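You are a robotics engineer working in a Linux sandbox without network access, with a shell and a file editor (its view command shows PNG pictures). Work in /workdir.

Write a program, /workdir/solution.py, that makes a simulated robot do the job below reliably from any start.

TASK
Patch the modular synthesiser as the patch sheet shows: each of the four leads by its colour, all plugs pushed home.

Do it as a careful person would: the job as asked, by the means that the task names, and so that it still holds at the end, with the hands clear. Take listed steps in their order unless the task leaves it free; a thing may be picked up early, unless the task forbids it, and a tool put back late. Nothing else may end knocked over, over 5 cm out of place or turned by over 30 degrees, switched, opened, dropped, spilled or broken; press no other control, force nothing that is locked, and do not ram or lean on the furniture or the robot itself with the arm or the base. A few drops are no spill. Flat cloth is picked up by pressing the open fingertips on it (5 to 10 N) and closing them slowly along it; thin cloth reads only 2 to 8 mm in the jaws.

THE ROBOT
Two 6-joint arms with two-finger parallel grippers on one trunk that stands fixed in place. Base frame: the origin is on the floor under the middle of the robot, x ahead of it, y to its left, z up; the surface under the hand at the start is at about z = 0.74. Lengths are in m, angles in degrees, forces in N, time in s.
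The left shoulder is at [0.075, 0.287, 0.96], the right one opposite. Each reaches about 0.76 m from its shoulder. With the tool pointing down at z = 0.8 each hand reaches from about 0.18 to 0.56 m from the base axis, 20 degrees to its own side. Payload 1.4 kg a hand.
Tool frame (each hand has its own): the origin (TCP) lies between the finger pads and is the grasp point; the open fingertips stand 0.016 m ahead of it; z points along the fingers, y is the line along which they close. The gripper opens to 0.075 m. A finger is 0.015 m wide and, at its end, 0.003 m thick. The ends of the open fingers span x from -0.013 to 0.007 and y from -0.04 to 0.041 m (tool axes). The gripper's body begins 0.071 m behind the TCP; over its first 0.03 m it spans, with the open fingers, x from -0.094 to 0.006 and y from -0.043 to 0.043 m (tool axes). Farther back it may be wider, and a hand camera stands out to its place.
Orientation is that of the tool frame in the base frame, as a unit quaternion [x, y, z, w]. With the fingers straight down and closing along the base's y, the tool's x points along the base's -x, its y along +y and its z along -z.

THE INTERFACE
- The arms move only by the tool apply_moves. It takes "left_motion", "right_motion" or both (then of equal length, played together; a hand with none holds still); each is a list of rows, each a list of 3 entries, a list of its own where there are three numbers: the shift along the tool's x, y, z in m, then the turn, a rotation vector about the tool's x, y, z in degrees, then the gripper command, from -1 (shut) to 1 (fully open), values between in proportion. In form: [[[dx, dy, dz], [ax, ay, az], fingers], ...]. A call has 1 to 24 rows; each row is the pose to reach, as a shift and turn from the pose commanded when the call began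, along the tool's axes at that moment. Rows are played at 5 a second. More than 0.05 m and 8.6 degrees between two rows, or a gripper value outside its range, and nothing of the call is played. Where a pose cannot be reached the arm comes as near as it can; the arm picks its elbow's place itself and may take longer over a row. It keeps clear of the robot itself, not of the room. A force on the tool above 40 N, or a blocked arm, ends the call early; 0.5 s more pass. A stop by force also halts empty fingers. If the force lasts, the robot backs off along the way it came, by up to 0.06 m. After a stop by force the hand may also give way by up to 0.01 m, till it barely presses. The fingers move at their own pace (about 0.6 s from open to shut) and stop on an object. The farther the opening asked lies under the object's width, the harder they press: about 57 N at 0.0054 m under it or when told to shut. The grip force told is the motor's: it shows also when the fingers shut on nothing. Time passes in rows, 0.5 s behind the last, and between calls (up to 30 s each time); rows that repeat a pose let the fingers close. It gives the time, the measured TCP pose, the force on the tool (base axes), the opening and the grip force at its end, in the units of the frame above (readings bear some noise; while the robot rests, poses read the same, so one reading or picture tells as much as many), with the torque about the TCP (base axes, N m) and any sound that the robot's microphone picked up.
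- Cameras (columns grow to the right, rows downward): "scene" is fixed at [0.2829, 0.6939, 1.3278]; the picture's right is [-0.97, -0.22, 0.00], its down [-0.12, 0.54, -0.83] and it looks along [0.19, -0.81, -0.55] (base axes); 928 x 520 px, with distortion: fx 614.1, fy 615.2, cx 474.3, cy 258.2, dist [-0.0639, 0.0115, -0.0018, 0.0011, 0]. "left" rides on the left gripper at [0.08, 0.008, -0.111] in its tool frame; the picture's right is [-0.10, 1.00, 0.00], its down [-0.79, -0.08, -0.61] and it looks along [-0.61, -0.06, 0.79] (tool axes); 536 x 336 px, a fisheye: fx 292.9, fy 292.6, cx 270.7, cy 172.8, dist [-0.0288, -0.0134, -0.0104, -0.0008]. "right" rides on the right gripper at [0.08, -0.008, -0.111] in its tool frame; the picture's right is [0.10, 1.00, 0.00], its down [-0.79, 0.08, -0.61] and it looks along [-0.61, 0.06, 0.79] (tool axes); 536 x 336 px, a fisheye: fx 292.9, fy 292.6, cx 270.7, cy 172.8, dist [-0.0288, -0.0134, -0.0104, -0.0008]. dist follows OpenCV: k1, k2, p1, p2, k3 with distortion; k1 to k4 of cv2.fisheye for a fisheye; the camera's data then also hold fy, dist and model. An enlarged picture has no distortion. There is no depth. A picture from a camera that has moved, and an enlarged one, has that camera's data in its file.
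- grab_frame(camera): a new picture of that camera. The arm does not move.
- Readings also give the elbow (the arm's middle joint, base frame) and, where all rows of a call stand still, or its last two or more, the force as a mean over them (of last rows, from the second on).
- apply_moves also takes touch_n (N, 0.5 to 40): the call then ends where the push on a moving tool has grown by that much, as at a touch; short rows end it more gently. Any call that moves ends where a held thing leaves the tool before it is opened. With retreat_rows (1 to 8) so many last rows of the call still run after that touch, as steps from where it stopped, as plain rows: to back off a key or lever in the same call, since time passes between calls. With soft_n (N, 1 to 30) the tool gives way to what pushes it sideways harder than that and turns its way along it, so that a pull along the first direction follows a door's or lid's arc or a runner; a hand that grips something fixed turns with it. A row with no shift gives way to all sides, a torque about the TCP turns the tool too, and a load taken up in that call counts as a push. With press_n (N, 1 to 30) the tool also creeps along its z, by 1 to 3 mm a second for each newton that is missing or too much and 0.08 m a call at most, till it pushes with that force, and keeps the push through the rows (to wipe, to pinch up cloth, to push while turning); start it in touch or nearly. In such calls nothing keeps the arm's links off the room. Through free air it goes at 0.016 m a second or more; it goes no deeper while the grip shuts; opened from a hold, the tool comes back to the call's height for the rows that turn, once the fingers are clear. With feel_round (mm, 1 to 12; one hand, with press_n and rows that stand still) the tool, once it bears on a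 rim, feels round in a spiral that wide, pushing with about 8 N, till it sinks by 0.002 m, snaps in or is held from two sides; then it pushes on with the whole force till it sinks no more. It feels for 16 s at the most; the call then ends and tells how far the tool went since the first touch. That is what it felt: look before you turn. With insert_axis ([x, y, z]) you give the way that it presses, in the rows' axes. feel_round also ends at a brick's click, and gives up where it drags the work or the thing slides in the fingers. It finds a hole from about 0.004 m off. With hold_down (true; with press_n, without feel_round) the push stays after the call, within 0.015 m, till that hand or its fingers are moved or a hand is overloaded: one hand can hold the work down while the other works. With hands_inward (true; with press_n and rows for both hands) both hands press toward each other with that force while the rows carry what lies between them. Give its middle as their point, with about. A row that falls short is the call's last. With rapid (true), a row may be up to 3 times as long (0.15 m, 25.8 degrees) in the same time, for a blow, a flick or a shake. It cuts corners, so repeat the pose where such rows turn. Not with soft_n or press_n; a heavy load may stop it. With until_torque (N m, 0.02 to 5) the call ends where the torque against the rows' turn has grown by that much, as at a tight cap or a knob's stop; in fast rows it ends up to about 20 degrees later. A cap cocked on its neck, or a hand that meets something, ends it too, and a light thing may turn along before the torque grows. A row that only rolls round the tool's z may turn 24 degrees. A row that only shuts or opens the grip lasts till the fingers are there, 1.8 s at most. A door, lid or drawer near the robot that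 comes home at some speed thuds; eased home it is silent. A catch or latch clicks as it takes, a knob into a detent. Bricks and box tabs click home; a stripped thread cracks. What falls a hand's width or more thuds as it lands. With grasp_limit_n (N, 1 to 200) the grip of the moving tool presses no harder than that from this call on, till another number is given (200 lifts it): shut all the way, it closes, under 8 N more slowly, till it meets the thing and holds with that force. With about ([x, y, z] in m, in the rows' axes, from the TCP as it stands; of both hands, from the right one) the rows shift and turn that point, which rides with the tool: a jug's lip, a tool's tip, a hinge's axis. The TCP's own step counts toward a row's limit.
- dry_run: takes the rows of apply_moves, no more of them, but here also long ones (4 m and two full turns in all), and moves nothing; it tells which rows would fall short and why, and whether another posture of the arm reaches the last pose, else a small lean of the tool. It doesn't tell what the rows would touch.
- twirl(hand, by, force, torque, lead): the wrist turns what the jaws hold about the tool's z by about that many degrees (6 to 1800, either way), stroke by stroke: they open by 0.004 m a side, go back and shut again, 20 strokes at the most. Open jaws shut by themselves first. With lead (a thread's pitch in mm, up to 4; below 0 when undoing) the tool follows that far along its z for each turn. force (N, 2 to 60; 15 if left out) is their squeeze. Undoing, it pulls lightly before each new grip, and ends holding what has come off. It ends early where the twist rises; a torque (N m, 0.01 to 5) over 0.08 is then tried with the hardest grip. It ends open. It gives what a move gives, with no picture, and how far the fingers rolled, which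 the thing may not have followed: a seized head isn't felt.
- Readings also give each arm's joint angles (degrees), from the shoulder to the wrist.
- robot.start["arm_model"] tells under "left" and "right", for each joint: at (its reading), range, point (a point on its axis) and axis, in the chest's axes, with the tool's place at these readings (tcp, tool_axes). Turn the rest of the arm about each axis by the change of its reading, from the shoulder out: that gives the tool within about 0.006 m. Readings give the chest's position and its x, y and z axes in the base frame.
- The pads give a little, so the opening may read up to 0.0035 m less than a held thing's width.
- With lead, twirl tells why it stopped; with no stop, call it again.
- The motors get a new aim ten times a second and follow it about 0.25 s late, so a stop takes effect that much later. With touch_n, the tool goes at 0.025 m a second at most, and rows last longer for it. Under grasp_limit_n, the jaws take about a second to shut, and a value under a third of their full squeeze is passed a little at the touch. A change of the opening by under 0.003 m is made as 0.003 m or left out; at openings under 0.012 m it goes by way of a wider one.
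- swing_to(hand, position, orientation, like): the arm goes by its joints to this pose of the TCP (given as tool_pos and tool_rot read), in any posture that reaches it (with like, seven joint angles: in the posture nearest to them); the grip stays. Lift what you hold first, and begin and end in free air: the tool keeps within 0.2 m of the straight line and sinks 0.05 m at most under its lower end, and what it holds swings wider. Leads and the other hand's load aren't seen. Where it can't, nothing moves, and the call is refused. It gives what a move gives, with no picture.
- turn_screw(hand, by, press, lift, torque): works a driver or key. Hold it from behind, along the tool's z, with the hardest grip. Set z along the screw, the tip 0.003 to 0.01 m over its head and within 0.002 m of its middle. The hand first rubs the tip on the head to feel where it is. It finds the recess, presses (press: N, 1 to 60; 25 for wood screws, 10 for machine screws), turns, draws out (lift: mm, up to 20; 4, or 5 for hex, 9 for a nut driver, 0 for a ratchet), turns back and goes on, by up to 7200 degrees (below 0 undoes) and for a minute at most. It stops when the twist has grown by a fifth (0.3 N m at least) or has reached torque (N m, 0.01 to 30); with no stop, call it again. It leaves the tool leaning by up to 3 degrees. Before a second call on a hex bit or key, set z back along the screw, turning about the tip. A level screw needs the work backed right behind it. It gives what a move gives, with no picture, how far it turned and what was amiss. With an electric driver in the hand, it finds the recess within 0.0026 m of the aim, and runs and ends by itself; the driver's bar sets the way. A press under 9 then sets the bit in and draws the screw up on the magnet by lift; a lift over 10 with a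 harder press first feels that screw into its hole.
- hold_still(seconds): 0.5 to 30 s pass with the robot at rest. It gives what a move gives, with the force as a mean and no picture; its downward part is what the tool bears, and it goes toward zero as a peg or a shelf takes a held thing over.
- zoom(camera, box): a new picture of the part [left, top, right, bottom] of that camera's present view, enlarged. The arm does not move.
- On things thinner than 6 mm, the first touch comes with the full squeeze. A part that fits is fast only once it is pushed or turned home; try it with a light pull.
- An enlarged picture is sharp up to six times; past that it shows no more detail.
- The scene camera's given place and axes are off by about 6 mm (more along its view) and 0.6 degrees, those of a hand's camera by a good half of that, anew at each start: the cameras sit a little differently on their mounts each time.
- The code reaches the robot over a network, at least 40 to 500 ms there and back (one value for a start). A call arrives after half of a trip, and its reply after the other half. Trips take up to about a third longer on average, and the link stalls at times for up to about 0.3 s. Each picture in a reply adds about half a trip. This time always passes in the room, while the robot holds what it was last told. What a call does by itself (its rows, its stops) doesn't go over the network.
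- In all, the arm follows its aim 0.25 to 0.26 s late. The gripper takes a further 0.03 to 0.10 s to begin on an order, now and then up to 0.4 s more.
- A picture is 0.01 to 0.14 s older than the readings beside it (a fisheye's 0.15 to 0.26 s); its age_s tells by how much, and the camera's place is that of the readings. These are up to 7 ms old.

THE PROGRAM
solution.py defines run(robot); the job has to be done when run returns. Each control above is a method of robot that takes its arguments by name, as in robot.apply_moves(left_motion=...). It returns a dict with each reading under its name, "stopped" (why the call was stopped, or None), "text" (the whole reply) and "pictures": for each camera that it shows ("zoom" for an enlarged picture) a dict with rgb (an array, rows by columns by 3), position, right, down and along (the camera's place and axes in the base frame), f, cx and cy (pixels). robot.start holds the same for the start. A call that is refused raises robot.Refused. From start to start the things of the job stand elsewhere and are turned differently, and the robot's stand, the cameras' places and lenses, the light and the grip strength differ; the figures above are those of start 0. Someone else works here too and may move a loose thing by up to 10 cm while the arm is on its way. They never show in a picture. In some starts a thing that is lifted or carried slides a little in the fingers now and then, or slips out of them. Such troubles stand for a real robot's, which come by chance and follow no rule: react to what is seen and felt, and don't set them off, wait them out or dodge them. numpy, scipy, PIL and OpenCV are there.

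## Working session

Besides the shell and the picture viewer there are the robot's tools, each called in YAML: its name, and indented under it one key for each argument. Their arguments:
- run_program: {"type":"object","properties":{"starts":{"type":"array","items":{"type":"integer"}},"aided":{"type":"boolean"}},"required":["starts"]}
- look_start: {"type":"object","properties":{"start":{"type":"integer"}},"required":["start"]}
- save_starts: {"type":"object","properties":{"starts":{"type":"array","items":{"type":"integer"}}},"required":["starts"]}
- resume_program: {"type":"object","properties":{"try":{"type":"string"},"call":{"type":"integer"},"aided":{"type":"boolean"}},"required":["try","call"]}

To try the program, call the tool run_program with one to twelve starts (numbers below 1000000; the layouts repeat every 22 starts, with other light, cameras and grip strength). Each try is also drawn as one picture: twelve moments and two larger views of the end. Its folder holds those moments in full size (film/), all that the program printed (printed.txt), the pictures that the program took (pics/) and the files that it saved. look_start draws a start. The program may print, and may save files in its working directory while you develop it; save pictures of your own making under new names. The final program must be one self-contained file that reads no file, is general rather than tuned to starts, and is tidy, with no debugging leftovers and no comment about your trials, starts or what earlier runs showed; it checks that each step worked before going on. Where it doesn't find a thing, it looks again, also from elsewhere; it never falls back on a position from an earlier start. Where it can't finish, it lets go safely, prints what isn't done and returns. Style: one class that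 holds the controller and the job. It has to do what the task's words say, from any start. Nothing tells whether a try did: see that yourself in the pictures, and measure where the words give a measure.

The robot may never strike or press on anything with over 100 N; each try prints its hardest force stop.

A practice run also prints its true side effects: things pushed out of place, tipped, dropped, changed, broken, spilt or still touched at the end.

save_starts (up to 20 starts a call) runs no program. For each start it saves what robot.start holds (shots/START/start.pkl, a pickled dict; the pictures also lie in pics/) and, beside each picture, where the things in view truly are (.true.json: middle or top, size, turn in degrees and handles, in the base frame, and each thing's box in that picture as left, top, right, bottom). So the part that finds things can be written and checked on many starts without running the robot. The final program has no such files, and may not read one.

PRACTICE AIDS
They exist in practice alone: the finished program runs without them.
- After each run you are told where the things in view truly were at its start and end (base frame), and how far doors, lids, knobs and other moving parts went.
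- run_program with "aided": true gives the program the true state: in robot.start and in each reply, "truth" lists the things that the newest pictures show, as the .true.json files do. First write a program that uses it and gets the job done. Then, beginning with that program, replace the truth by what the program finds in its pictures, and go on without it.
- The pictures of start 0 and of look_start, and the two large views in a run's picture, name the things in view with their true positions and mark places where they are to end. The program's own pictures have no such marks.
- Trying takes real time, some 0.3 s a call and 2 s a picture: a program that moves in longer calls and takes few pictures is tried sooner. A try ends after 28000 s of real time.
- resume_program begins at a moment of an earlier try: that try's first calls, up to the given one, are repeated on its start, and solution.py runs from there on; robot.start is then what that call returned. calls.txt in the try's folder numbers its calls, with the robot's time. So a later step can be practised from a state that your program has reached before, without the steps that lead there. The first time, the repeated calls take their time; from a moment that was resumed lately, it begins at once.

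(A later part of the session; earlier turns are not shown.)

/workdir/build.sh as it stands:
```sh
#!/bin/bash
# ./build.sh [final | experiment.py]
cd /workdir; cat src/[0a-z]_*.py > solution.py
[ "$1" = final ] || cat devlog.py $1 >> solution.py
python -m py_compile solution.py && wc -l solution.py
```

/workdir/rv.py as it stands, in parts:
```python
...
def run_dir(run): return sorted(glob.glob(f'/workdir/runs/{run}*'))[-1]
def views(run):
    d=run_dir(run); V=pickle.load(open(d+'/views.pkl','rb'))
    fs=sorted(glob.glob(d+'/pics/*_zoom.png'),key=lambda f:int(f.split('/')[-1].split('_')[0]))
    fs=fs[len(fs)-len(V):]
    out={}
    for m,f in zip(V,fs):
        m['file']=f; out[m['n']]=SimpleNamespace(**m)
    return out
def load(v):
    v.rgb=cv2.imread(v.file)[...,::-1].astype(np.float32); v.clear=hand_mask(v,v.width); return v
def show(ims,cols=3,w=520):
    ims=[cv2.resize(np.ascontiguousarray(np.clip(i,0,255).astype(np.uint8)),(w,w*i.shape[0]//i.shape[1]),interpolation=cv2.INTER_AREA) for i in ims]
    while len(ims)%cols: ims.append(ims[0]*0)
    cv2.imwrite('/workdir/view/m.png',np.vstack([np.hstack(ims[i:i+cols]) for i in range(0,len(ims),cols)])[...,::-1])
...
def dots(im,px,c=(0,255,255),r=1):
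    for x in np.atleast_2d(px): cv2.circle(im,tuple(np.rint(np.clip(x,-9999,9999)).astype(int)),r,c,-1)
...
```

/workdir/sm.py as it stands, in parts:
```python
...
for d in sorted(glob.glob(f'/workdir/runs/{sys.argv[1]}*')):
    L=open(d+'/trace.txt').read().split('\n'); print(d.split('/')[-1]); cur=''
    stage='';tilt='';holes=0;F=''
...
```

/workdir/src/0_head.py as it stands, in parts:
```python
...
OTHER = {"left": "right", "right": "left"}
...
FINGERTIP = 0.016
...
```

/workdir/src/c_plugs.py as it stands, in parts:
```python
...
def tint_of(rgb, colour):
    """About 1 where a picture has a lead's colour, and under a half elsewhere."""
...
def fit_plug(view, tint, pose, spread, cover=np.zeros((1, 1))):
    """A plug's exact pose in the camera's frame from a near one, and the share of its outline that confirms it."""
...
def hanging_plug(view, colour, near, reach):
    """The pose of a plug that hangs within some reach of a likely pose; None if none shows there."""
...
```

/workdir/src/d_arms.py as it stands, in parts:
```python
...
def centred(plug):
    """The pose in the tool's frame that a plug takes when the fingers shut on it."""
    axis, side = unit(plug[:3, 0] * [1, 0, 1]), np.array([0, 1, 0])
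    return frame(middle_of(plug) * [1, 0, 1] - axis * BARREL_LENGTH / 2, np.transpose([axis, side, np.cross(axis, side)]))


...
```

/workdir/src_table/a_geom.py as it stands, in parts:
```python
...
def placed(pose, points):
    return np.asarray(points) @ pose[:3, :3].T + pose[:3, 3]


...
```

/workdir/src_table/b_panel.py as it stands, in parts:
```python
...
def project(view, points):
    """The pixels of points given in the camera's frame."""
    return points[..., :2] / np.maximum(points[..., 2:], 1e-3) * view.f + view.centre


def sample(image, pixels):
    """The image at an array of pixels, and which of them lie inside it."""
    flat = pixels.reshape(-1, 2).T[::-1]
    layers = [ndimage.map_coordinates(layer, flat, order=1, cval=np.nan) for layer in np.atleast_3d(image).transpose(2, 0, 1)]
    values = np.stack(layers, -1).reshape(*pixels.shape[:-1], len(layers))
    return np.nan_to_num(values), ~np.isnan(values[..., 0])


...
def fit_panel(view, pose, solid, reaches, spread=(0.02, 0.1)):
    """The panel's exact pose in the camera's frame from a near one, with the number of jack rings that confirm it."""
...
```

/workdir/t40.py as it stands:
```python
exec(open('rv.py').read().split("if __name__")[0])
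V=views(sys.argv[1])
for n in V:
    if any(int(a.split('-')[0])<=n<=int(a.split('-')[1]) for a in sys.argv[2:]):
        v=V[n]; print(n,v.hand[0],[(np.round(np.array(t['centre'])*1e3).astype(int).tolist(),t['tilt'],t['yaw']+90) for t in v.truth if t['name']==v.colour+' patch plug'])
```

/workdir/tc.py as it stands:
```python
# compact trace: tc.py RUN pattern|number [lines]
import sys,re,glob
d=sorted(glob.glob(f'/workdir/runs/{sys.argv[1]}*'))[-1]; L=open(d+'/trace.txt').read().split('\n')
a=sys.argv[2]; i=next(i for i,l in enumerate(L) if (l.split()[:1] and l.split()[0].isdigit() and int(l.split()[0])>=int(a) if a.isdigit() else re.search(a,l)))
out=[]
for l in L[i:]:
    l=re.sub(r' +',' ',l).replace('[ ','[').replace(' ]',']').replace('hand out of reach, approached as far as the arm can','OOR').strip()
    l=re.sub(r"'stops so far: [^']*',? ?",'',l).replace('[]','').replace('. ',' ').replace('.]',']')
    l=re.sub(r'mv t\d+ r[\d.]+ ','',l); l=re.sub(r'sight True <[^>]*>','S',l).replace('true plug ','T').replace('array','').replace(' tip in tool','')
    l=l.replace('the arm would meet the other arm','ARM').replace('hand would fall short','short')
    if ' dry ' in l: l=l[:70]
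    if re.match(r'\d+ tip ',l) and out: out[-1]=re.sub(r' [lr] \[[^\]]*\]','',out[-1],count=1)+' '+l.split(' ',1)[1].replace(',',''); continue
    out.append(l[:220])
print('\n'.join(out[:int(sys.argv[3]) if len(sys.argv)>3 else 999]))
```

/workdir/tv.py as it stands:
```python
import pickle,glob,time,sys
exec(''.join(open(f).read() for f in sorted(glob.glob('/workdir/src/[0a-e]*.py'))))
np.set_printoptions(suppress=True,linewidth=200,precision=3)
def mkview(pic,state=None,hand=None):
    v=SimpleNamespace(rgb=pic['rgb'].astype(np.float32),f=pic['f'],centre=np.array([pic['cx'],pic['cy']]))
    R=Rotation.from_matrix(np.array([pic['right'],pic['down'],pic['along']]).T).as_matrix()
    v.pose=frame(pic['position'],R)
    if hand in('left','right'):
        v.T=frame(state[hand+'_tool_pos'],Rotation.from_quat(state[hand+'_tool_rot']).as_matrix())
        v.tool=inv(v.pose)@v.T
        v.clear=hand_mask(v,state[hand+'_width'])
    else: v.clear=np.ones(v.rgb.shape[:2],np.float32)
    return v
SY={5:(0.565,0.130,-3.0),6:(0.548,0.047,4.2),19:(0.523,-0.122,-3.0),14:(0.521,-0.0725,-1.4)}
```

View /workdir/view/m.png

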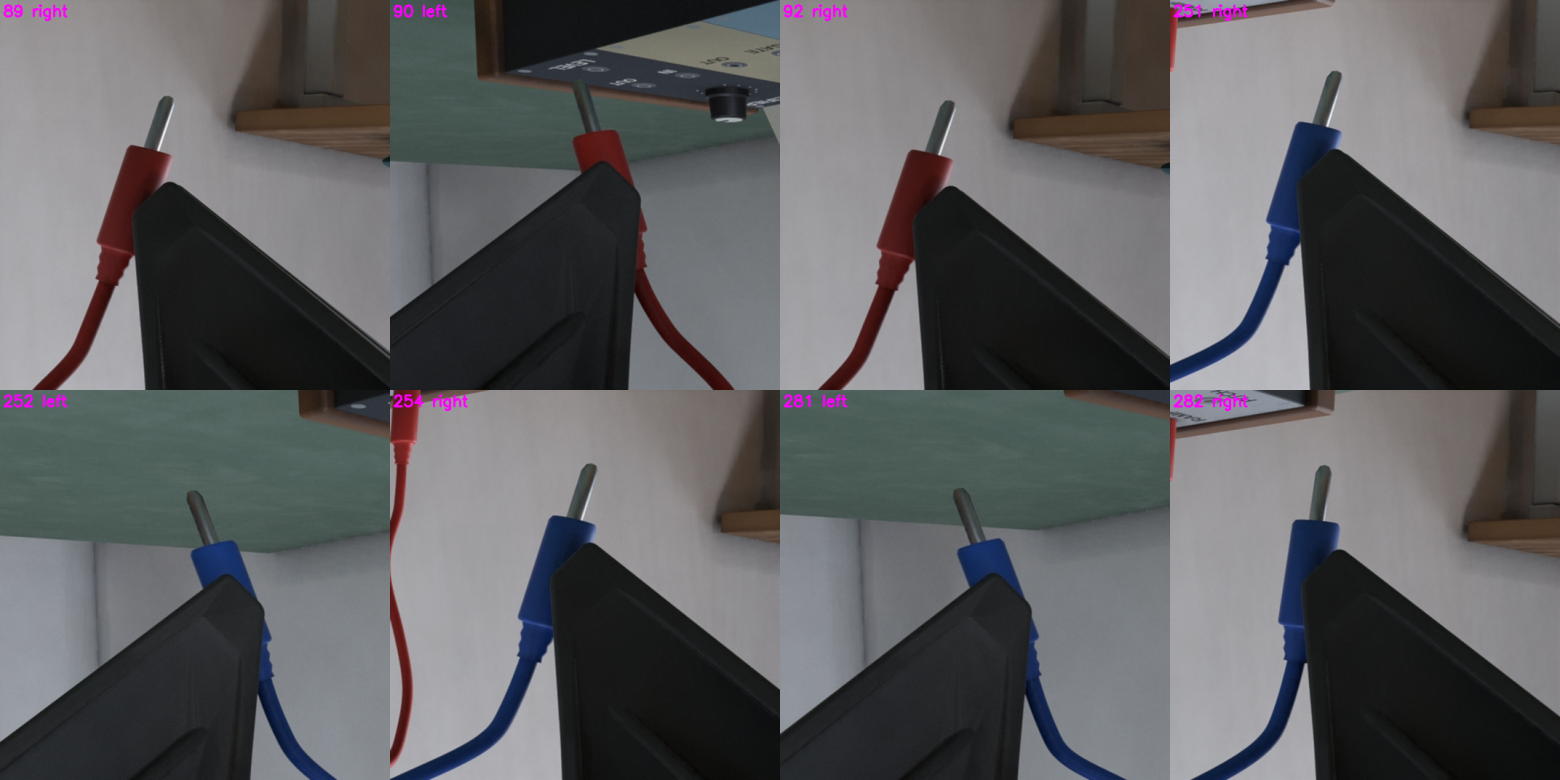

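```bash
cd /workdir && python tc.py 031_start129 346 150 | grep -v "^[0-9]* [0-9]* [lr] \[" | cut -c1-170
```

```text
346 inspect True grip [14.8 -0.3 -3.7] axis 26.9 0.1
346 < shut_on True
346 < close_in True
346 ! gauge RuntimeError('a blue plug does not sit right in the fingers')
346 ! plug_in RuntimeError('a blue plug does not sit right in the fingers')
346 > lay_down
350 > take_lead 1
350 > find_panel
353 < find_panel [[_,<[-186.8 -93.2 405.9] h62>],[_,<[-31.6 -119.7 351.2] h126>]]
353 > pick_up 1 0.0465
353 > survey
356 < survey [[<[335.7 55.3 745.3] h-26>,<[322.7 -115.7 745.2] h-11>],[_,_]]
358 > pick left <[335.7 55.3 745.3] h-26> carrying_grasp
361 plug_near <[334.1 51.5 747.7] h-25> err [0.1 3.2 1.2] 1 tilt 2.9 true 8
364 plug_near <[334.1 51.4 747.9] h-25> err [0.1 3.2 1.5] 1 tilt 3.6 true 8
367 > shut_on left <[334.1 51.4 748.8] h-25> False
369 inspect True grip [15.7 -0.1 -6] axis 3.5 0.2
369 < shut_on True
369 < pick True
369 < pick_up left
370 > pull_out left 0.0465
378 > catch right
379 > locate_hanging right
382 hanging <[365.9 14.9 850.1] h-3> lean [31.5 -1.4] err [3.3 -1.3 1.4] true tilt 34
385 hanging <[363.9 18.6 851] h-6> lean [34.4 -3.5] err [1.9 2 2] true tilt 34
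388 hanging <[366.6 23.5 851.6] h-16> lean [33.3 -9.4] err [4.4 5.9 2.6] true tilt 34
388 < locate_hanging [[_,<[365.9 14.9 850.1] h-3>],[_,<[363.9 18.6 851] h-6>],[_,<[366.6 23.5 851.6] h-16>]]
389 way [90 27] gap 0.010581582174993023 253 0.18567662409806673
389 > close_in right [[_,<[365.9 14.9 850.1] h-3>],[_,<[363.9 18.6 851] h-6>],[_,<[366.6 23.5 851.6] h-16>]] [90000 27000]
392 hanging <[366.5 25.8 849.9] h-18> lean [29.7 -9.9] err [3.7 8.1 1.3] true tilt 34
394 hanging <[366.6 25.4 849.5] h-20> lean [29.8 -10.6] err [3.8 7.5 0.8] true tilt 34
395 > shut_on right <[366.6 23.8 849.4] h-18>
397 inspect True grip [13.2 0 -3.1] axis 26.9 0.3
397 < shut_on True
397 < close_in True
397 > regrasp left
401 > catch left
402 > locate_hanging left
405 hanging <[383 -1.5 875.3] h-176> lean [-42.8 -2.9] err [-10.5 16 -5.1] true tilt 58
408 hanging <[382.7 -4.1 879.1] h-176> lean [-42.5 -3.3] err [1.3 9.3 -2.3] true tilt 54
411 hanging <[392.9 -14.1 878.1] h169> lean [-33.1 6.5] err [13.1 1.1 -1.8] true tilt 54
414 hanging <[397.3 -18.7 876] h166> lean [-42.5 10.7] err [15.9 -2.9 -5.5] true tilt 54
414 < locate_hanging [[_,<[382.7 -4.1 879.1] h-176>],[_,<[392.9 -14.1 878.1] h169>],[_,<[397.3 -18.7 876] h166>]]
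416 > locate_hanging left
419 hanging <[385.2 -14.5 875.2] h-175> lean [-45.1 -4.3] err [3.3 -1.2 -6.7] true tilt 54
422 hanging <[390.1 -16.4 876.2] h-176> lean [-41 -3.1] err [9 -3 -4.8] true tilt 54
425 hanging <[396.4 -16 874.6] h163> lean [-35.1 11] err [16.3 -0.1 -5.7] true tilt 54
425 < locate_hanging [[_,<[385.2 -14.5 875.2] h-175>],[_,<[390.1 -16.4 876.2] h-176>],[_,<[396.4 -16 874.6] h163>]]
427 > locate_hanging left
430 hanging <[385.3 -13.8 875.8] h-175> lean [-45 -4.2] err [3.4 -0.5 -6.1] true tilt 54
433 hanging <[399.2 -15 872.8] h-173> lean [-44.8 -5.3] err [8.4 0.1 -6.1] true tilt 53
436 hanging <[416.5 -20.2 871.1] h-175> lean [-44.9 -3.7] err [24.6 -4.8 -7.7] true tilt 53
436 < locate_hanging [[_,<[385.3 -13.8 875.8] h-175>],[_,<[399.2 -15 872.8] h-173>],[_,<[416.5 -20.2 871.1] h-175>]]
438 > locate_hanging left
441 hanging <[371.5 -12.3 872.3] h-176> lean [-32.7 -2] err [1.8 -22.7 -7.5] true tilt 53
444 hanging <[383.2 -10.3 869.8] h44> lean [13.8 13.5] err [21.6 -17.9 -8.7] true tilt 53
447 hanging <[374 8.1 879.1] h116> lean [-19.8 41.1] err [6.5 5.3 -2.9] true tilt 53
450 hanging <[375.1 6.2 877.6] h116> lean [-19.5 40.9] err [7.7 3.3 -4.3] true tilt 53
450 < locate_hanging [[_,<[383.2 -10.3 869.8] h44>],[_,<[374 8.1 879.1] h116>],[_,<[375.1 6.2 877.6] h116>]]
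453 ! catch RuntimeError('the right hand did not get where it was sent')
453 ! regrasp RuntimeError('the right hand did not get where it was sent')
453 ! take_lead RuntimeError('the right hand did not get where it was sent')
453 > lay_down
458 > take_lead 2
458 > find_panel
461 < find_panel [[_,<[-188.9 -95.2 407.1] h62>],[_,<[-30.7 -115.9 349.8] h126>]]
461 > pick_up 2 0.0565
461 > survey
464 < survey [[<[362.4 -59 745.1] h102>,<[341.6 -108.3 745.1] h-21>],[_,_]]
466 > pick right <[341.6 -108.3 745.1] h-21> carrying_grasp
469 plug_near <[342.8 -110.9 753.9] h-10> err [4.7 5.5 2.9] -16 tilt 5.3 true 27
472 plug_near <[342.8 -110.9 754.1] h-8> err [4.6 5.8 3] -14 tilt 5.5 true 27
477 > shut_on right <[342.8 -110.9 745.6] h-8> False
479 inspect True grip [6.4 -0.1 -6.4] axis 5.6 0.3
479 < shut_on True
479 < pick True
479 < pick_up right
```

```bash
cd /workdir && python rv.py 031_start129 5 310 200-210 228-236 323-331 355-356 382-388 405-414 && python t40.py 031_start129 184-415 | awk 'NR%2==1' | cut -c1-120 | head -60
```

```text
[202, 209, 232, 235, 323, 326, 329, 355, 356, 382, 385, 388, 405, 408, 411, 414]
185 l [([246, -135, 745], 90, 13.0), ([257, -178, 745], 90, 12.0)]
188 l [([246, -135, 745], 90, 13.0), ([257, -178, 745], 90, 12.0)]
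194 r [([246, -135, 745], 90, 13.0), ([257, -178, 745], 90, 12.0)]
202 r [([246, -135, 745], 90, 13.0), ([257, -178, 745], 90, 12.0)]
212 l [([366, 2, 864], 9, -42.0), ([372, -74, 1088], 62, 72.0)]
219 l [([366, 3, 864], 9, -42.0), ([372, -73, 1088], 62, 72.0)]
224 l [([367, 3, 864], 9, -44.0), ([372, -73, 1088], 62, 72.0)]
235 r [([382, 64, 1073], 46, -50.0), ([380, -11, 876], 21, 19.0)]
243 r [([382, 64, 1073], 46, -51.0), ([380, -11, 876], 21, 19.0)]
248 r [([382, 64, 1073], 46, -51.0), ([381, -9, 876], 22, 20.0)]
252 l [([387, -78, 871], 13, 0.0), ([378, -215, 867], 16, -44.0)]
255 l [([386, -76, 884], 13, 0.0), ([377, -216, 886], 16, -45.0)]
266 l [([401, -9, 877], 26, -35.0), ([377, -75, 1077], 50, -4.0)]
274 l [([401, -10, 877], 27, -35.0), ([377, -75, 1077], 50, -4.0)]
279 l [([401, -9, 877], 27, -35.0), ([377, -75, 1077], 50, -3.0)]
282 r [([387, -76, 869], 5, -17.0), ([379, -216, 870], 16, -44.0)]
285 r [([387, -75, 883], 6, -17.0), ([377, -217, 886], 16, -44.0)]
296 l [([398, -17, 872], 28, -34.0), ([377, -75, 1077], 50, -3.0)]
304 l [([398, -17, 872], 28, -34.0), ([377, -75, 1077], 50, -2.0)]
309 l [([400, -16, 871], 27, -34.0), ([377, -75, 1077], 50, -2.0)]
312 r [([387, -76, 866], 3, -16.0), ([379, -216, 870], 16, -43.0)]
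315 r [([387, -75, 884], 4, -16.0), ([378, -216, 887], 16, -43.0)]
326 l [([399, -30, 871], 31, -35.0), ([377, -76, 1077], 50, -2.0)]
332 l [([399, -14, 869], 26, -34.0), ([377, -76, 1077], 50, -2.0)]
341 l [([398, -14, 869], 27, -34.0), ([377, -75, 1077], 50, -1.0)]
346 l [([400, -15, 869], 27, -35.0), ([377, -75, 1077], 50, -1.0)]
353 r [([343, 44, 747], 82, -26.0), ([329, -126, 747], 80, -4.0)]
356 r [([343, 44, 747], 82, -26.0), ([329, -126, 747], 80, -4.0)]
364 l [([343, 44, 747], 82, -26.0), ([329, -126, 747], 80, -4.0)]
382 r [([369, 62, 1092], 64, -75.0), ([368, 16, 857], 34, 97.0)]
388 r [([369, 62, 1092], 64, -75.0), ([368, 16, 857], 34, 97.0)]
394 r [([369, 62, 1092], 64, -75.0), ([368, 16, 857], 34, 97.0)]
405 l [([386, -18, 887], 58, -17.0), ([379, -74, 1074], 45, 73.0)]
411 l [([374, -14, 888], 54, -15.0), ([379, -74, 1074], 45, 73.0)]
```

View /workdir/view/m.png

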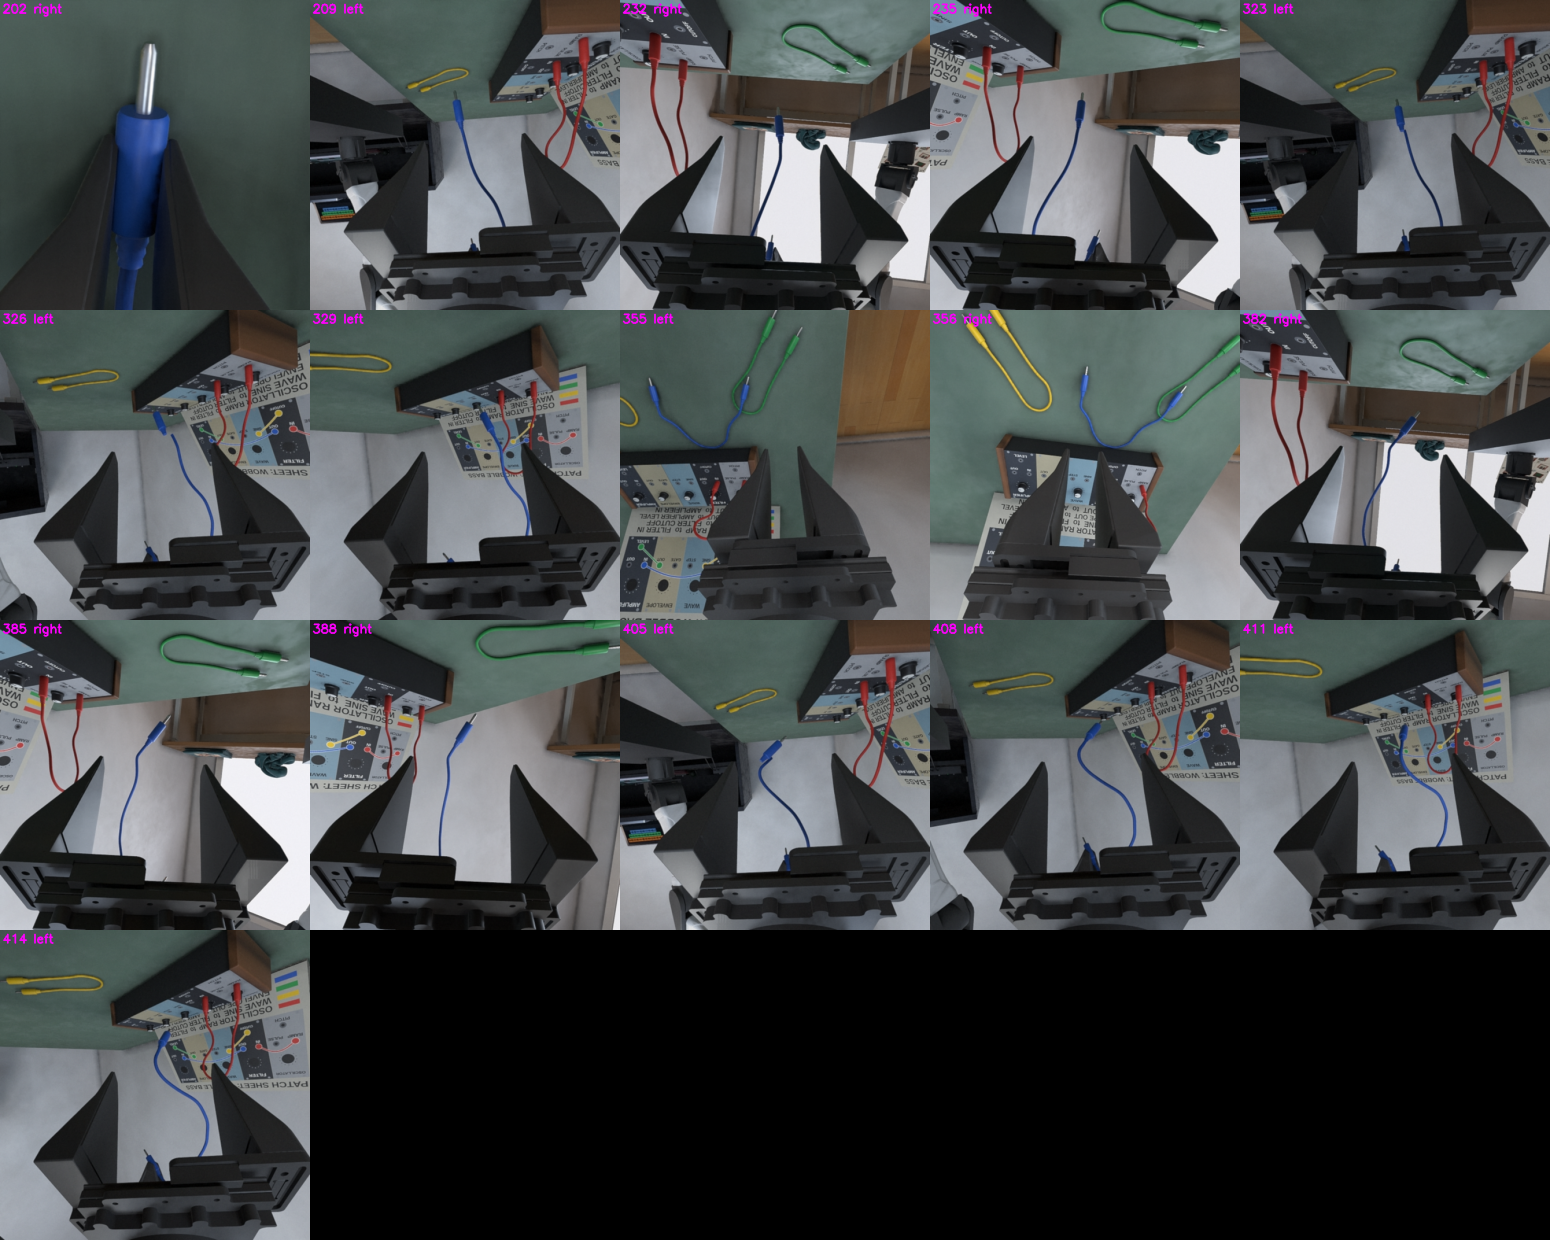

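```bash
cd /workdir && ls shots/1 shots/1/pics && python - <<'E'
import json,glob
t=json.load(open(glob.glob('shots/1/pics/*scene.true.json')[0]))
for k in (t if isinstance(t,list) else t.get('things',t)): print(str(k)[:330])
E
ls runs/031_start133 runs/031_start133/film; python rv.py 031_start134 3 520 92-125
```

```text
shots/1:
pics
start.pkl

shots/1/pics:
000_left.json
000_left.png
000_left.true.json
000_right.json
000_right.png
000_right.true.json
000_scene.json
000_scene.png
000_scene.true.json
{'name': 'red synthesiser lead', 'centre': [0.458, 0.053, 0.743], 'corners': [[0.397, 0.017, 0.745], [0.51, 0.049, 0.742], [0.502, 0.082, 0.742], [0.388, 0.06, 0.745]], 'top_z': 0.745, 'box': [398, 366, 454, 386]}
{'name': 'red patch plug', 'centre': [0.364, 0.055, 0.745], 'size': [0.011, 0.011, 0.048], 'yaw': -78.0, 'tilt': 90, 'foot_top_z': [0.74, 0.751], 'box': [451, 379, 491, 388]}
{'name': 'red patch plug', 'centre': [0.374, 0.012, 0.745], 'size': [0.011, 0.011, 0.048], 'yaw': -78.0, 'tilt': 90, 'foot_top_z': [0.74, 0.751], 'box': [454, 364, 492, 373]}
{'name': 'yellow synthesiser lead', 'centre': [0.352, -0.289, 0.743], 'corners': [[0.388, -0.331, 0.742], [0.405, -0.302, 0.742], [0.306, -0.234, 0.745], [0.283, -0.271, 0.745]], 'top_z': 0.745, 'box': [505, 292, 572, 314]}
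{'name': 'yellow patch plug', 'centre': [0.286, -0.221, 0.745], 'size': [0.011, 0.011, 0.048], 'yaw': -122.0, 'tilt': 90, 'foot_top_z': [0.74, 0.751], 'box': [554, 310, 579, 321]}
{'name': 'yellow patch plug', 'centre': [0.263, -0.259, 0.745], 'size': [0.011, 0.011, 0.048], 'yaw': -122.0, 'tilt': 90, 'foot_top_z': [0.74, 0.751], 'box': [571, 305, 596, 315]}
{'name': 'green synthesiser lead', 'centre': [0.399, 0.166, 0.743], 'corners': [[0.446, 0.141, 0.742], [0.446, 0.183, 0.742], [0.335, 0.196, 0.745], [0.33, 0.153, 0.745]], 'top_z': 0.745, 'box': [360, 406, 475, 449]}
{'name': 'green patch plug', 'centre': [0.311, 0.199, 0.745], 'size': [0.011, 0.011, 0.048], 'yaw': -97.0, 'tilt': 90, 'foot_top_z': [0.74, 0.751], 'box': [458, 444, 505, 459]}
{'name': 'green patch plug', 'centre': [0.306, 0.155, 0.745], 'size': [0.011, 0.011, 0.048], 'yaw': -97.0, 'tilt': 90, 'foot_top_z': [0.74, 0.751], 'box': [475, 423, 520, 438]}
{'name': 'blue synthesiser lead', 'centre': [0.432, -0.147, 0.743], 'corners': [[0.367, -0.175, 0.745], [0.48, -0.16, 0.742], [0.476, -0.119, 0.742], [0.363, -0.132, 0.745]], 'top_z': 0.745, 'box': [433, 316, 511, 332]}
{'name': 'blue patch plug', 'centre': [0.339, -0.134, 0.745], 'size': [0.011, 0.011, 0.048], 'yaw': -85.0, 'tilt': 90, 'foot_top_z': [0.74, 0.751], 'box': [506, 328, 539, 335]}
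{'name': 'blue patch plug', 'centre': [0.343, -0.178, 0.745], 'size': [0.011, 0.011, 0.048], 'yaw': -85.0, 'tilt': 90, 'foot_top_z': [0.74, 0.751], 'box': [511, 318, 542, 326]}
{'name': 'oscillator knob', 'centre': [0.54, 0.062, 0.805], 'handles': [[0.54, 0.062, 0.808]], 'moves': 'turns', 'axis': [0.0, 0.0, -1.0], 'pivot': [0.54, 0.062, 0.798], 'now': 0.0, 'shut_open': [-135.0, 135.0], 'box': [327, 317, 343, 333]}
{'name': 'amplifier knob', 'centre': [0.567, -0.176, 0.805], 'handles': [[0.567, -0.176, 0.808]], 'moves': 'turns', 'axis': [0.0, 0.0, -1.0], 'pivot': [0.567, -0.176, 0.798], 'now': 0.0, 'shut_open': [-135.0, 135.0], 'box': [385, 269, 397, 280]}
{'name': 'envelope knob', 'centre': [0.56, -0.117, 0.805], 'handles': [[0.56, -0.117, 0.808]], 'moves': 'turns', 'axis': [0.0, 0.0, -1.0], 'pivot': [0.56, -0.117, 0.798], 'now': 0.0, 'shut_open': [-135.0, 135.0], 'box': [373, 278, 386, 290]}
{'name': 'wave knob', 'centre': [0.553, -0.057, 0.805], 'handles': [[0.553, -0.057, 0.808]], 'moves': 'turns', 'axis': [0.0, 0.0, -1.0], 'pivot': [0.553, -0.057, 0.798], 'now': 0.0, 'shut_open': [-135.0, 135.0], 'box': [359, 289, 373, 302]}
runs/031_start133:
calls.txt
film
film.png
lag.pkl
pics
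printed.txt
solution.py
states.pkl
trace.txt
views.pkl

runs/031_start133/film:
00_0s.png
01_25s.png
02_54s.png
03_83s.png
04_112s.png
05_143s.png
06_182s.png
07_227s.png
08_290s.png
09_393s.png
10_487s.png
11_577s.png
[92, 94, 95, 97, 99, 101, 103, 105, 115, 119, 121, 122, 124]
```

View /workdir/view/m.png

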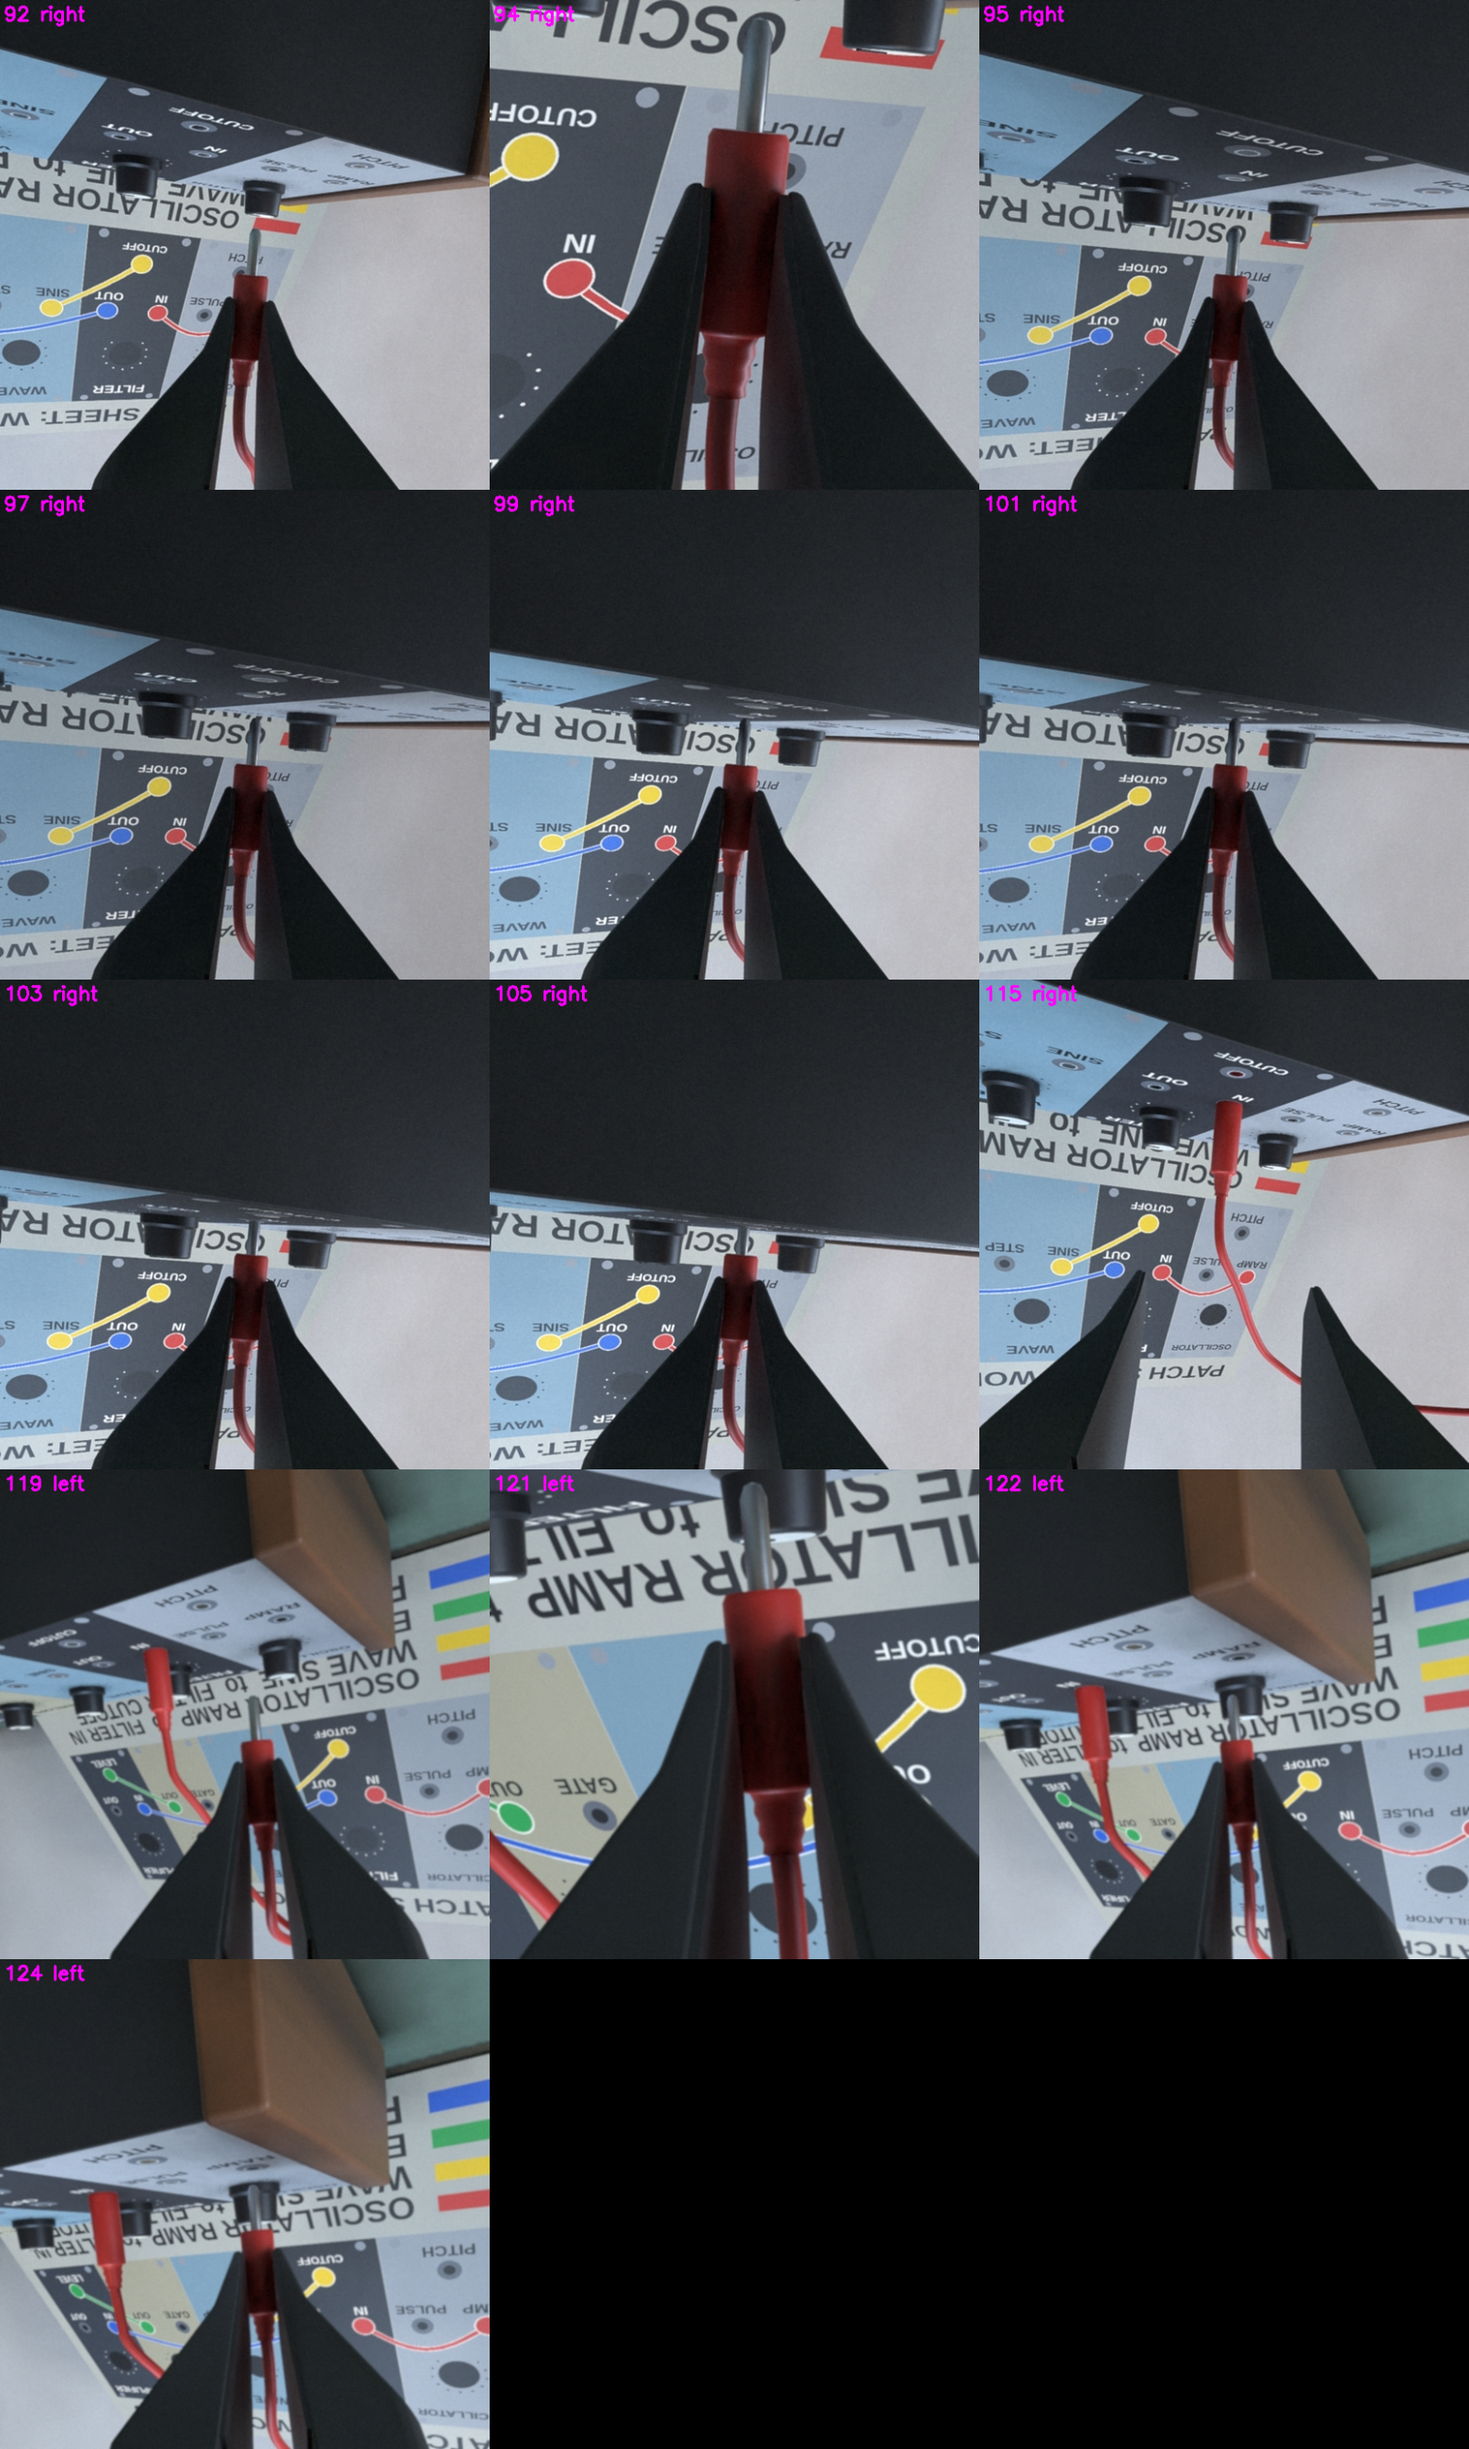

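```bash
cd /workdir && ./build.sh >/dev/null && cat > t41.py <<'E'
exec(open('rv.py').read().split("if __name__")[0])
V=views('031_start134'); ims=[]
for n in [int(a) for a in sys.argv[1:]]:
    v=load(V[n]); P=inv(v.pose)@v.panel
    pose,_,c=fit_panel(v,P,True,(8,5,3,2)); 
    side=1 if v.hand=='right' else -1
    xs=np.arange(-0.08,-0.03,0.0001); zs=np.arange(0.012,-0.064,-0.0002)
    pts=np.stack([np.broadcast_to(xs[None,::2],(len(zs),250)),np.full((len(zs),250),0.15*side),np.broadcast_to(zs[:,None],(len(zs),250))],-1)
    im=sample(v.rgb,project(v,placed(pose,pts)))[0]; im=255*(im/255)**0.55
    im=np.ascontiguousarray(cv2.resize(im,None,fx=1.5,fy=1.5).astype(np.uint8))
    for x in (-0.069,-0.065): 
        for z in np.arange(-0.058,0.005,0.004): dots(im,[(x+0.08)/0.0002*1.5,(0.012-z)/0.0002*1.5])
    for z in (0,0.002,0.004):
        for x in np.arange(-0.06,-0.03,0.005): dots(im,[(x+0.08)/0.0002*1.5,(0.012-z)/0.0002*1.5])
    ims.append(im); print(n,v.hand,c,placed(inv(pose),[0,0,0])*1e3)
show(ims,len(ims),375)
E
python - <<'E'
exec(open('rv.py').read().split("if __name__")[0])
V=views('031_start134')
print([(n,v.hand[0],np.round(placed(inv(v.panel),v.pose[:3,3])*1e3).astype(int).tolist()) for n,v in V.items() if v.panel is not None and n<25])
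E
python t41.py 92 23 22
```

```text
[(8, 'l', [-289, 120, 269]), (9, 'r', [-289, -123, 268]), (11, 'l', [-213, 123, 190]), (12, 'r', [-210, -125, 188]), (14, 'l', [-199, 132, 80]), (15, 'r', [-197, -136, 77]), (17, 'l', [-280, 118, 200]), (18, 'r', [-278, -121, 197]), (20, 'l', [-271, 118, 223]), (21, 'r', [-269, -122, 221]), (23, 'l', [-258, 168, 269]), (24, 'r', [-257, -125, 265])]
92 right 91 [-181.448    3.594   42.052]
23 left 508 [-257.386  166.769  269.587]Traceback (most recent call last):
  File "/workdir/t41.py", line 4, in <module>
    v=load(V[n]); P=inv(v.pose)@v.panel
           ~^^^
KeyError: 22
```

```bash
cd /workdir && python - <<'E'
exec(open('rv.py').read().split("if __name__")[0])
V=views('031_start134')
print([(n,v.hand[0],np.round(placed(inv(v.panel),v.pose[:3,3])*1e3).astype(int).tolist()) for n,v in V.items() if v.panel is not None and 200<n<260 and v.f<1000 and abs(placed(inv(v.panel),v.pose[:3,3])[1])<0.12])
E
python t41.py 92 115
```

```text
[(242, 'l', [-186, 112, 50]), (245, 'l', [-147, 112, 34]), (247, 'l', [-147, 112, 25]), (249, 'l', [-148, 114, 23]), (251, 'l', [-149, 114, 20]), (253, 'l', [-145, 112, 17]), (255, 'l', [-146, 111, 13])]
92 right 91 [-181.448    3.594   42.052]
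115 right 220 [-190.574  -14.164   50.64 ]
```

View /workdir/view/m.png

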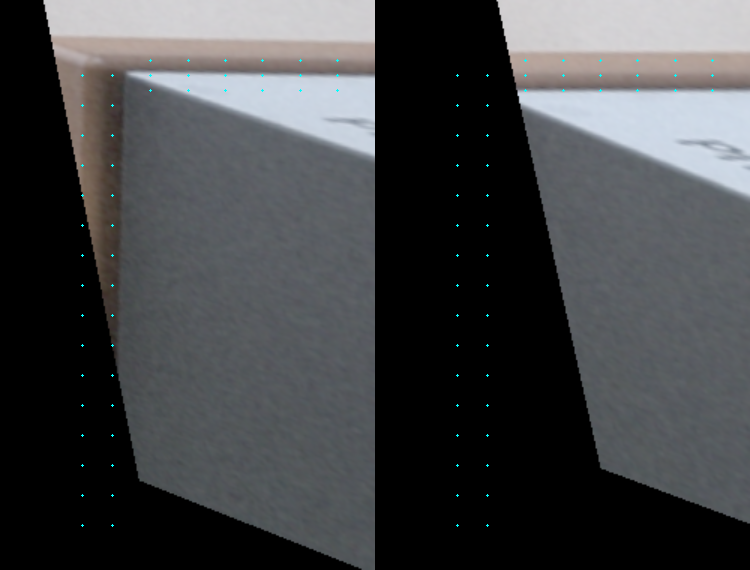

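```bash
cd /workdir && cat > t42.py <<'E'
exec(open('rv.py').read().split("if __name__")[0])
import re
for run in sys.argv[1:]:
    V=views(run); L=open(run_dir(run)+'/trace.txt').read().split('\n'); pend={}; last=[]
    for l in L:
        w=l.split()
        if len(w)<2 or not w[0].isdigit(): continue
        n=int(w[0])
        if '> close_in' in l: hand=w[3]; last=[]
        if w[1]=='hanging': last.append(n)
        if w[1]=='inspect': ins=n
        if '< close_in True' in l: pend[hand]=(last[-1],ins)
        if '> lay_down' in l: pend={}
        if w[1]=='lean':
            h=OTHER[V[n].hand]
            if h in pend:
                a,b=pend.pop(h); va,vb=load(V[a]),load(V[b]); tool=vb.pose@vb.tool
                near=tool@vb.held
                p=hanging_plug(va,va.colour,near,0.025)
                g=lambda H: placed(inv(H),[0,0,FINGERTIP])*1e3
                q,share=fit_plug(vb,tint_of(vb.rgb,vb.colour),vb.tool@vb.held,[0.004,0.0006,0.01,1e-4,0.1,0.03])
                H=inv(vb.tool)@q
                print(run[-3:],n,h[0],vb.colour[0],'aim %.1f'%g(vb.held)[2],'size',('%.1f'%g(centred(inv(tool)@p))[2] if p is not None else None),'held %.1f lean %.0f share %.2f'%(g(H)[2],np.degrees(np.arctan2(-H[2,0],-H[0,0])),share),'| gauge',w[2],re.sub(r' +',' ',l.split('grip')[1].split('tilt')[0]))
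E
python t42.py 031_start129 031_start134 031_start145 030_start134
```

```text
129 89 l r aim -2.8 size -1.8 held 0.8 lean 28 share 0.59 | gauge False  [11.8 -0. -2.8] axis 27.3 -0.1 
129 90 r r aim -2.1 size 0.1 held -1.0 lean 28 share 0.76 | gauge True  [12.2 0.1 -2.3] axis 27.6 0.1 
129 120 l r aim -2.9 size -0.1 held 2.1 lean 26 share 0.76 | gauge True  [11.4 -0.1 1.8] axis 32.1 0.1 
129 251 l b aim -3.0 size 2.1 held 3.9 lean 28 share 0.64 | gauge False  [ 9.4 -0.1 2.7] axis 27.2 0.1 
129 252 r b aim -3.2 size -3.4 held -1.7 lean 21 share 0.74 | gauge True  [12.9 0. -2.7] axis 23.3 0.1 
129 282 l b aim -2.3 size 0.7 held 1.1 lean 26 share 0.78 | gauge False  [11.1 -0. 2.8] axis 34.7 0.5 
129 312 l b aim -2.3 size 1.6 held 1.2 lean 26 share 0.78 | gauge False  [10.9 -0. 2.4] axis 36.5 -0.1 
129 951 r y aim -2.0 size -0.4 held -0.2 lean 28 share 0.60 | gauge True  [10.7 0.1 -1.9] axis 28.0 0.2 
129 952 l y aim -2.4 size 0.7 held 3.0 lean 28 share 0.64 | gauge False  [11.1 -0.2 3.2] axis 29.4 0.3 
129 981 l y aim -2.2 size 0.9 held 3.2 lean 27 share 0.69 | gauge False  [10.6 -0.1 3.1] axis 33.2 0.1 
129 1050 l y aim -3.6 size 0.2 held 3.6 lean 27 share 0.69 | gauge False  [11.4 0. -3.6] axis 26.9 0.5 
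129 1202 l y aim -3.0 size 1.2 held 3.0 lean 27 share 0.76 | gauge False  [11.3 -0.1 2.4] axis 29.0 0.2 
129 1203 r y aim -2.1 size -0.2 held -1.1 lean 28 share 0.81 | gauge True  [12.4 0. -2.3] axis 28.9 0.1 
129 1232 l y aim -3.8 size 0.5 held 2.3 lean 27 share 0.76 | gauge False  [12.2 -0.2 2.1] axis 32.6 0.4 
129 1261 l y aim -3.1 size 1.5 held 3.4 lean 27 share 0.60 | gauge False  [12. -0.1 -3.1] axis 27.0 -0.1 
134 89 r r aim -4.3 size -2.6 held 0.2 lean 27 share 0.43 | gauge True  [11.9 0.2 -0.2] axis 25.7 0.2 
134 90 l r aim -1.6 size 3.1 held 2.7 lean 27 share 0.76 | gauge True  [10.5 -0.2 1.8] axis 30.5 0.2 
134 211 r b aim -1.7 size 3.5 held 2.6 lean 28 share 0.71 | gauge True  [9.6 0.2 1.4] axis 27.1 0.0 
134 212 l b aim -3.3 size 1.6 held 1.3 lean 28 share 0.78 | gauge True  [11. -0. 0.6] axis 29.7 0.2 
134 330 l y aim -2.2 size 3.0 held 1.5 lean 28 share 0.72 | gauge True  [10. -0. 0.3] axis 27.5 0.2 
134 331 r y aim -1.9 size 1.6 held 2.5 lean 28 share 0.62 | gauge True  [10.7 0.2 1.2] axis 26.0 -0.2 
134 481 r g aim -3.0 size 2.4 held 2.3 lean 27 share 0.78 | gauge True  [10.9 0.1 0.9] axis 29.1 -0.1 
134 482 l g aim -3.6 size 1.0 held 2.0 lean 27 share 0.66 | gauge True  [11. -0. 0.8] axis 25.8 -0.1 
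145 87 r r aim -2.8 size 9.3 held 0.3 lean 26 share 0.55 | gauge True  [11.9 0.2 -1.6] axis 24.1 -0.2 
145 88 l r aim -2.9 size -2.0 held -0.0 lean 28 share 0.66 | gauge True  [10.8 -0.1 -1.6] axis 28.3 -0.1 
145 280 l b aim -2.5 size -5.3 held -1.0 lean 28 share 0.48 | gauge True  [11.3 -0.1 -2. ] axis 26.7 0.2 
145 281 r b aim -3.0 size 5.6 held 3.0 lean 21 share 0.55 | gauge False  [10.2 0.4 -3. ] axis 21.0 -0.6 
134 122 r r aim -5.1 size -4.6 held -4.2 lean 30 share 0.67 | gauge True  [12.9 0. -5.3] axis 29.7 -0.3 
134 123 l r aim -2.8 size -0.2 held 0.6 lean 31 share 0.67 | gauge True  [ 9.5 -0. -1.2] axis 30.4 0.2 
134 493 l y aim -3.9 size -2.3 held -1.5 lean 31 share 0.66 | gauge True  [12.1 -0. -3.5] axis 29.2 0.3 
134 494 r y aim -3.0 size -1.6 held -0.4 lean 31 share 0.62 | gauge True  [10.2 0.1 -1.9] axis 29.5 -0.2 
134 608 r g aim -4.1 size -0.2 held 1.9 lean 31 share 0.78 | gauge False  [12.7 0.3 1.8] axis 31.8 -0.6 
134 609 l g aim -4.0 size -0.8 held 1.9 lean 30 share 0.66 | gauge True  [10.4 -0.2 0.8] axis 29.3 0.4 
134 633 r g aim -4.0 size -2.7 held -0.4 lean 30 share 0.60 | gauge True  [10.4 0.1 -2.1] axis 28.7 -0.2 
```

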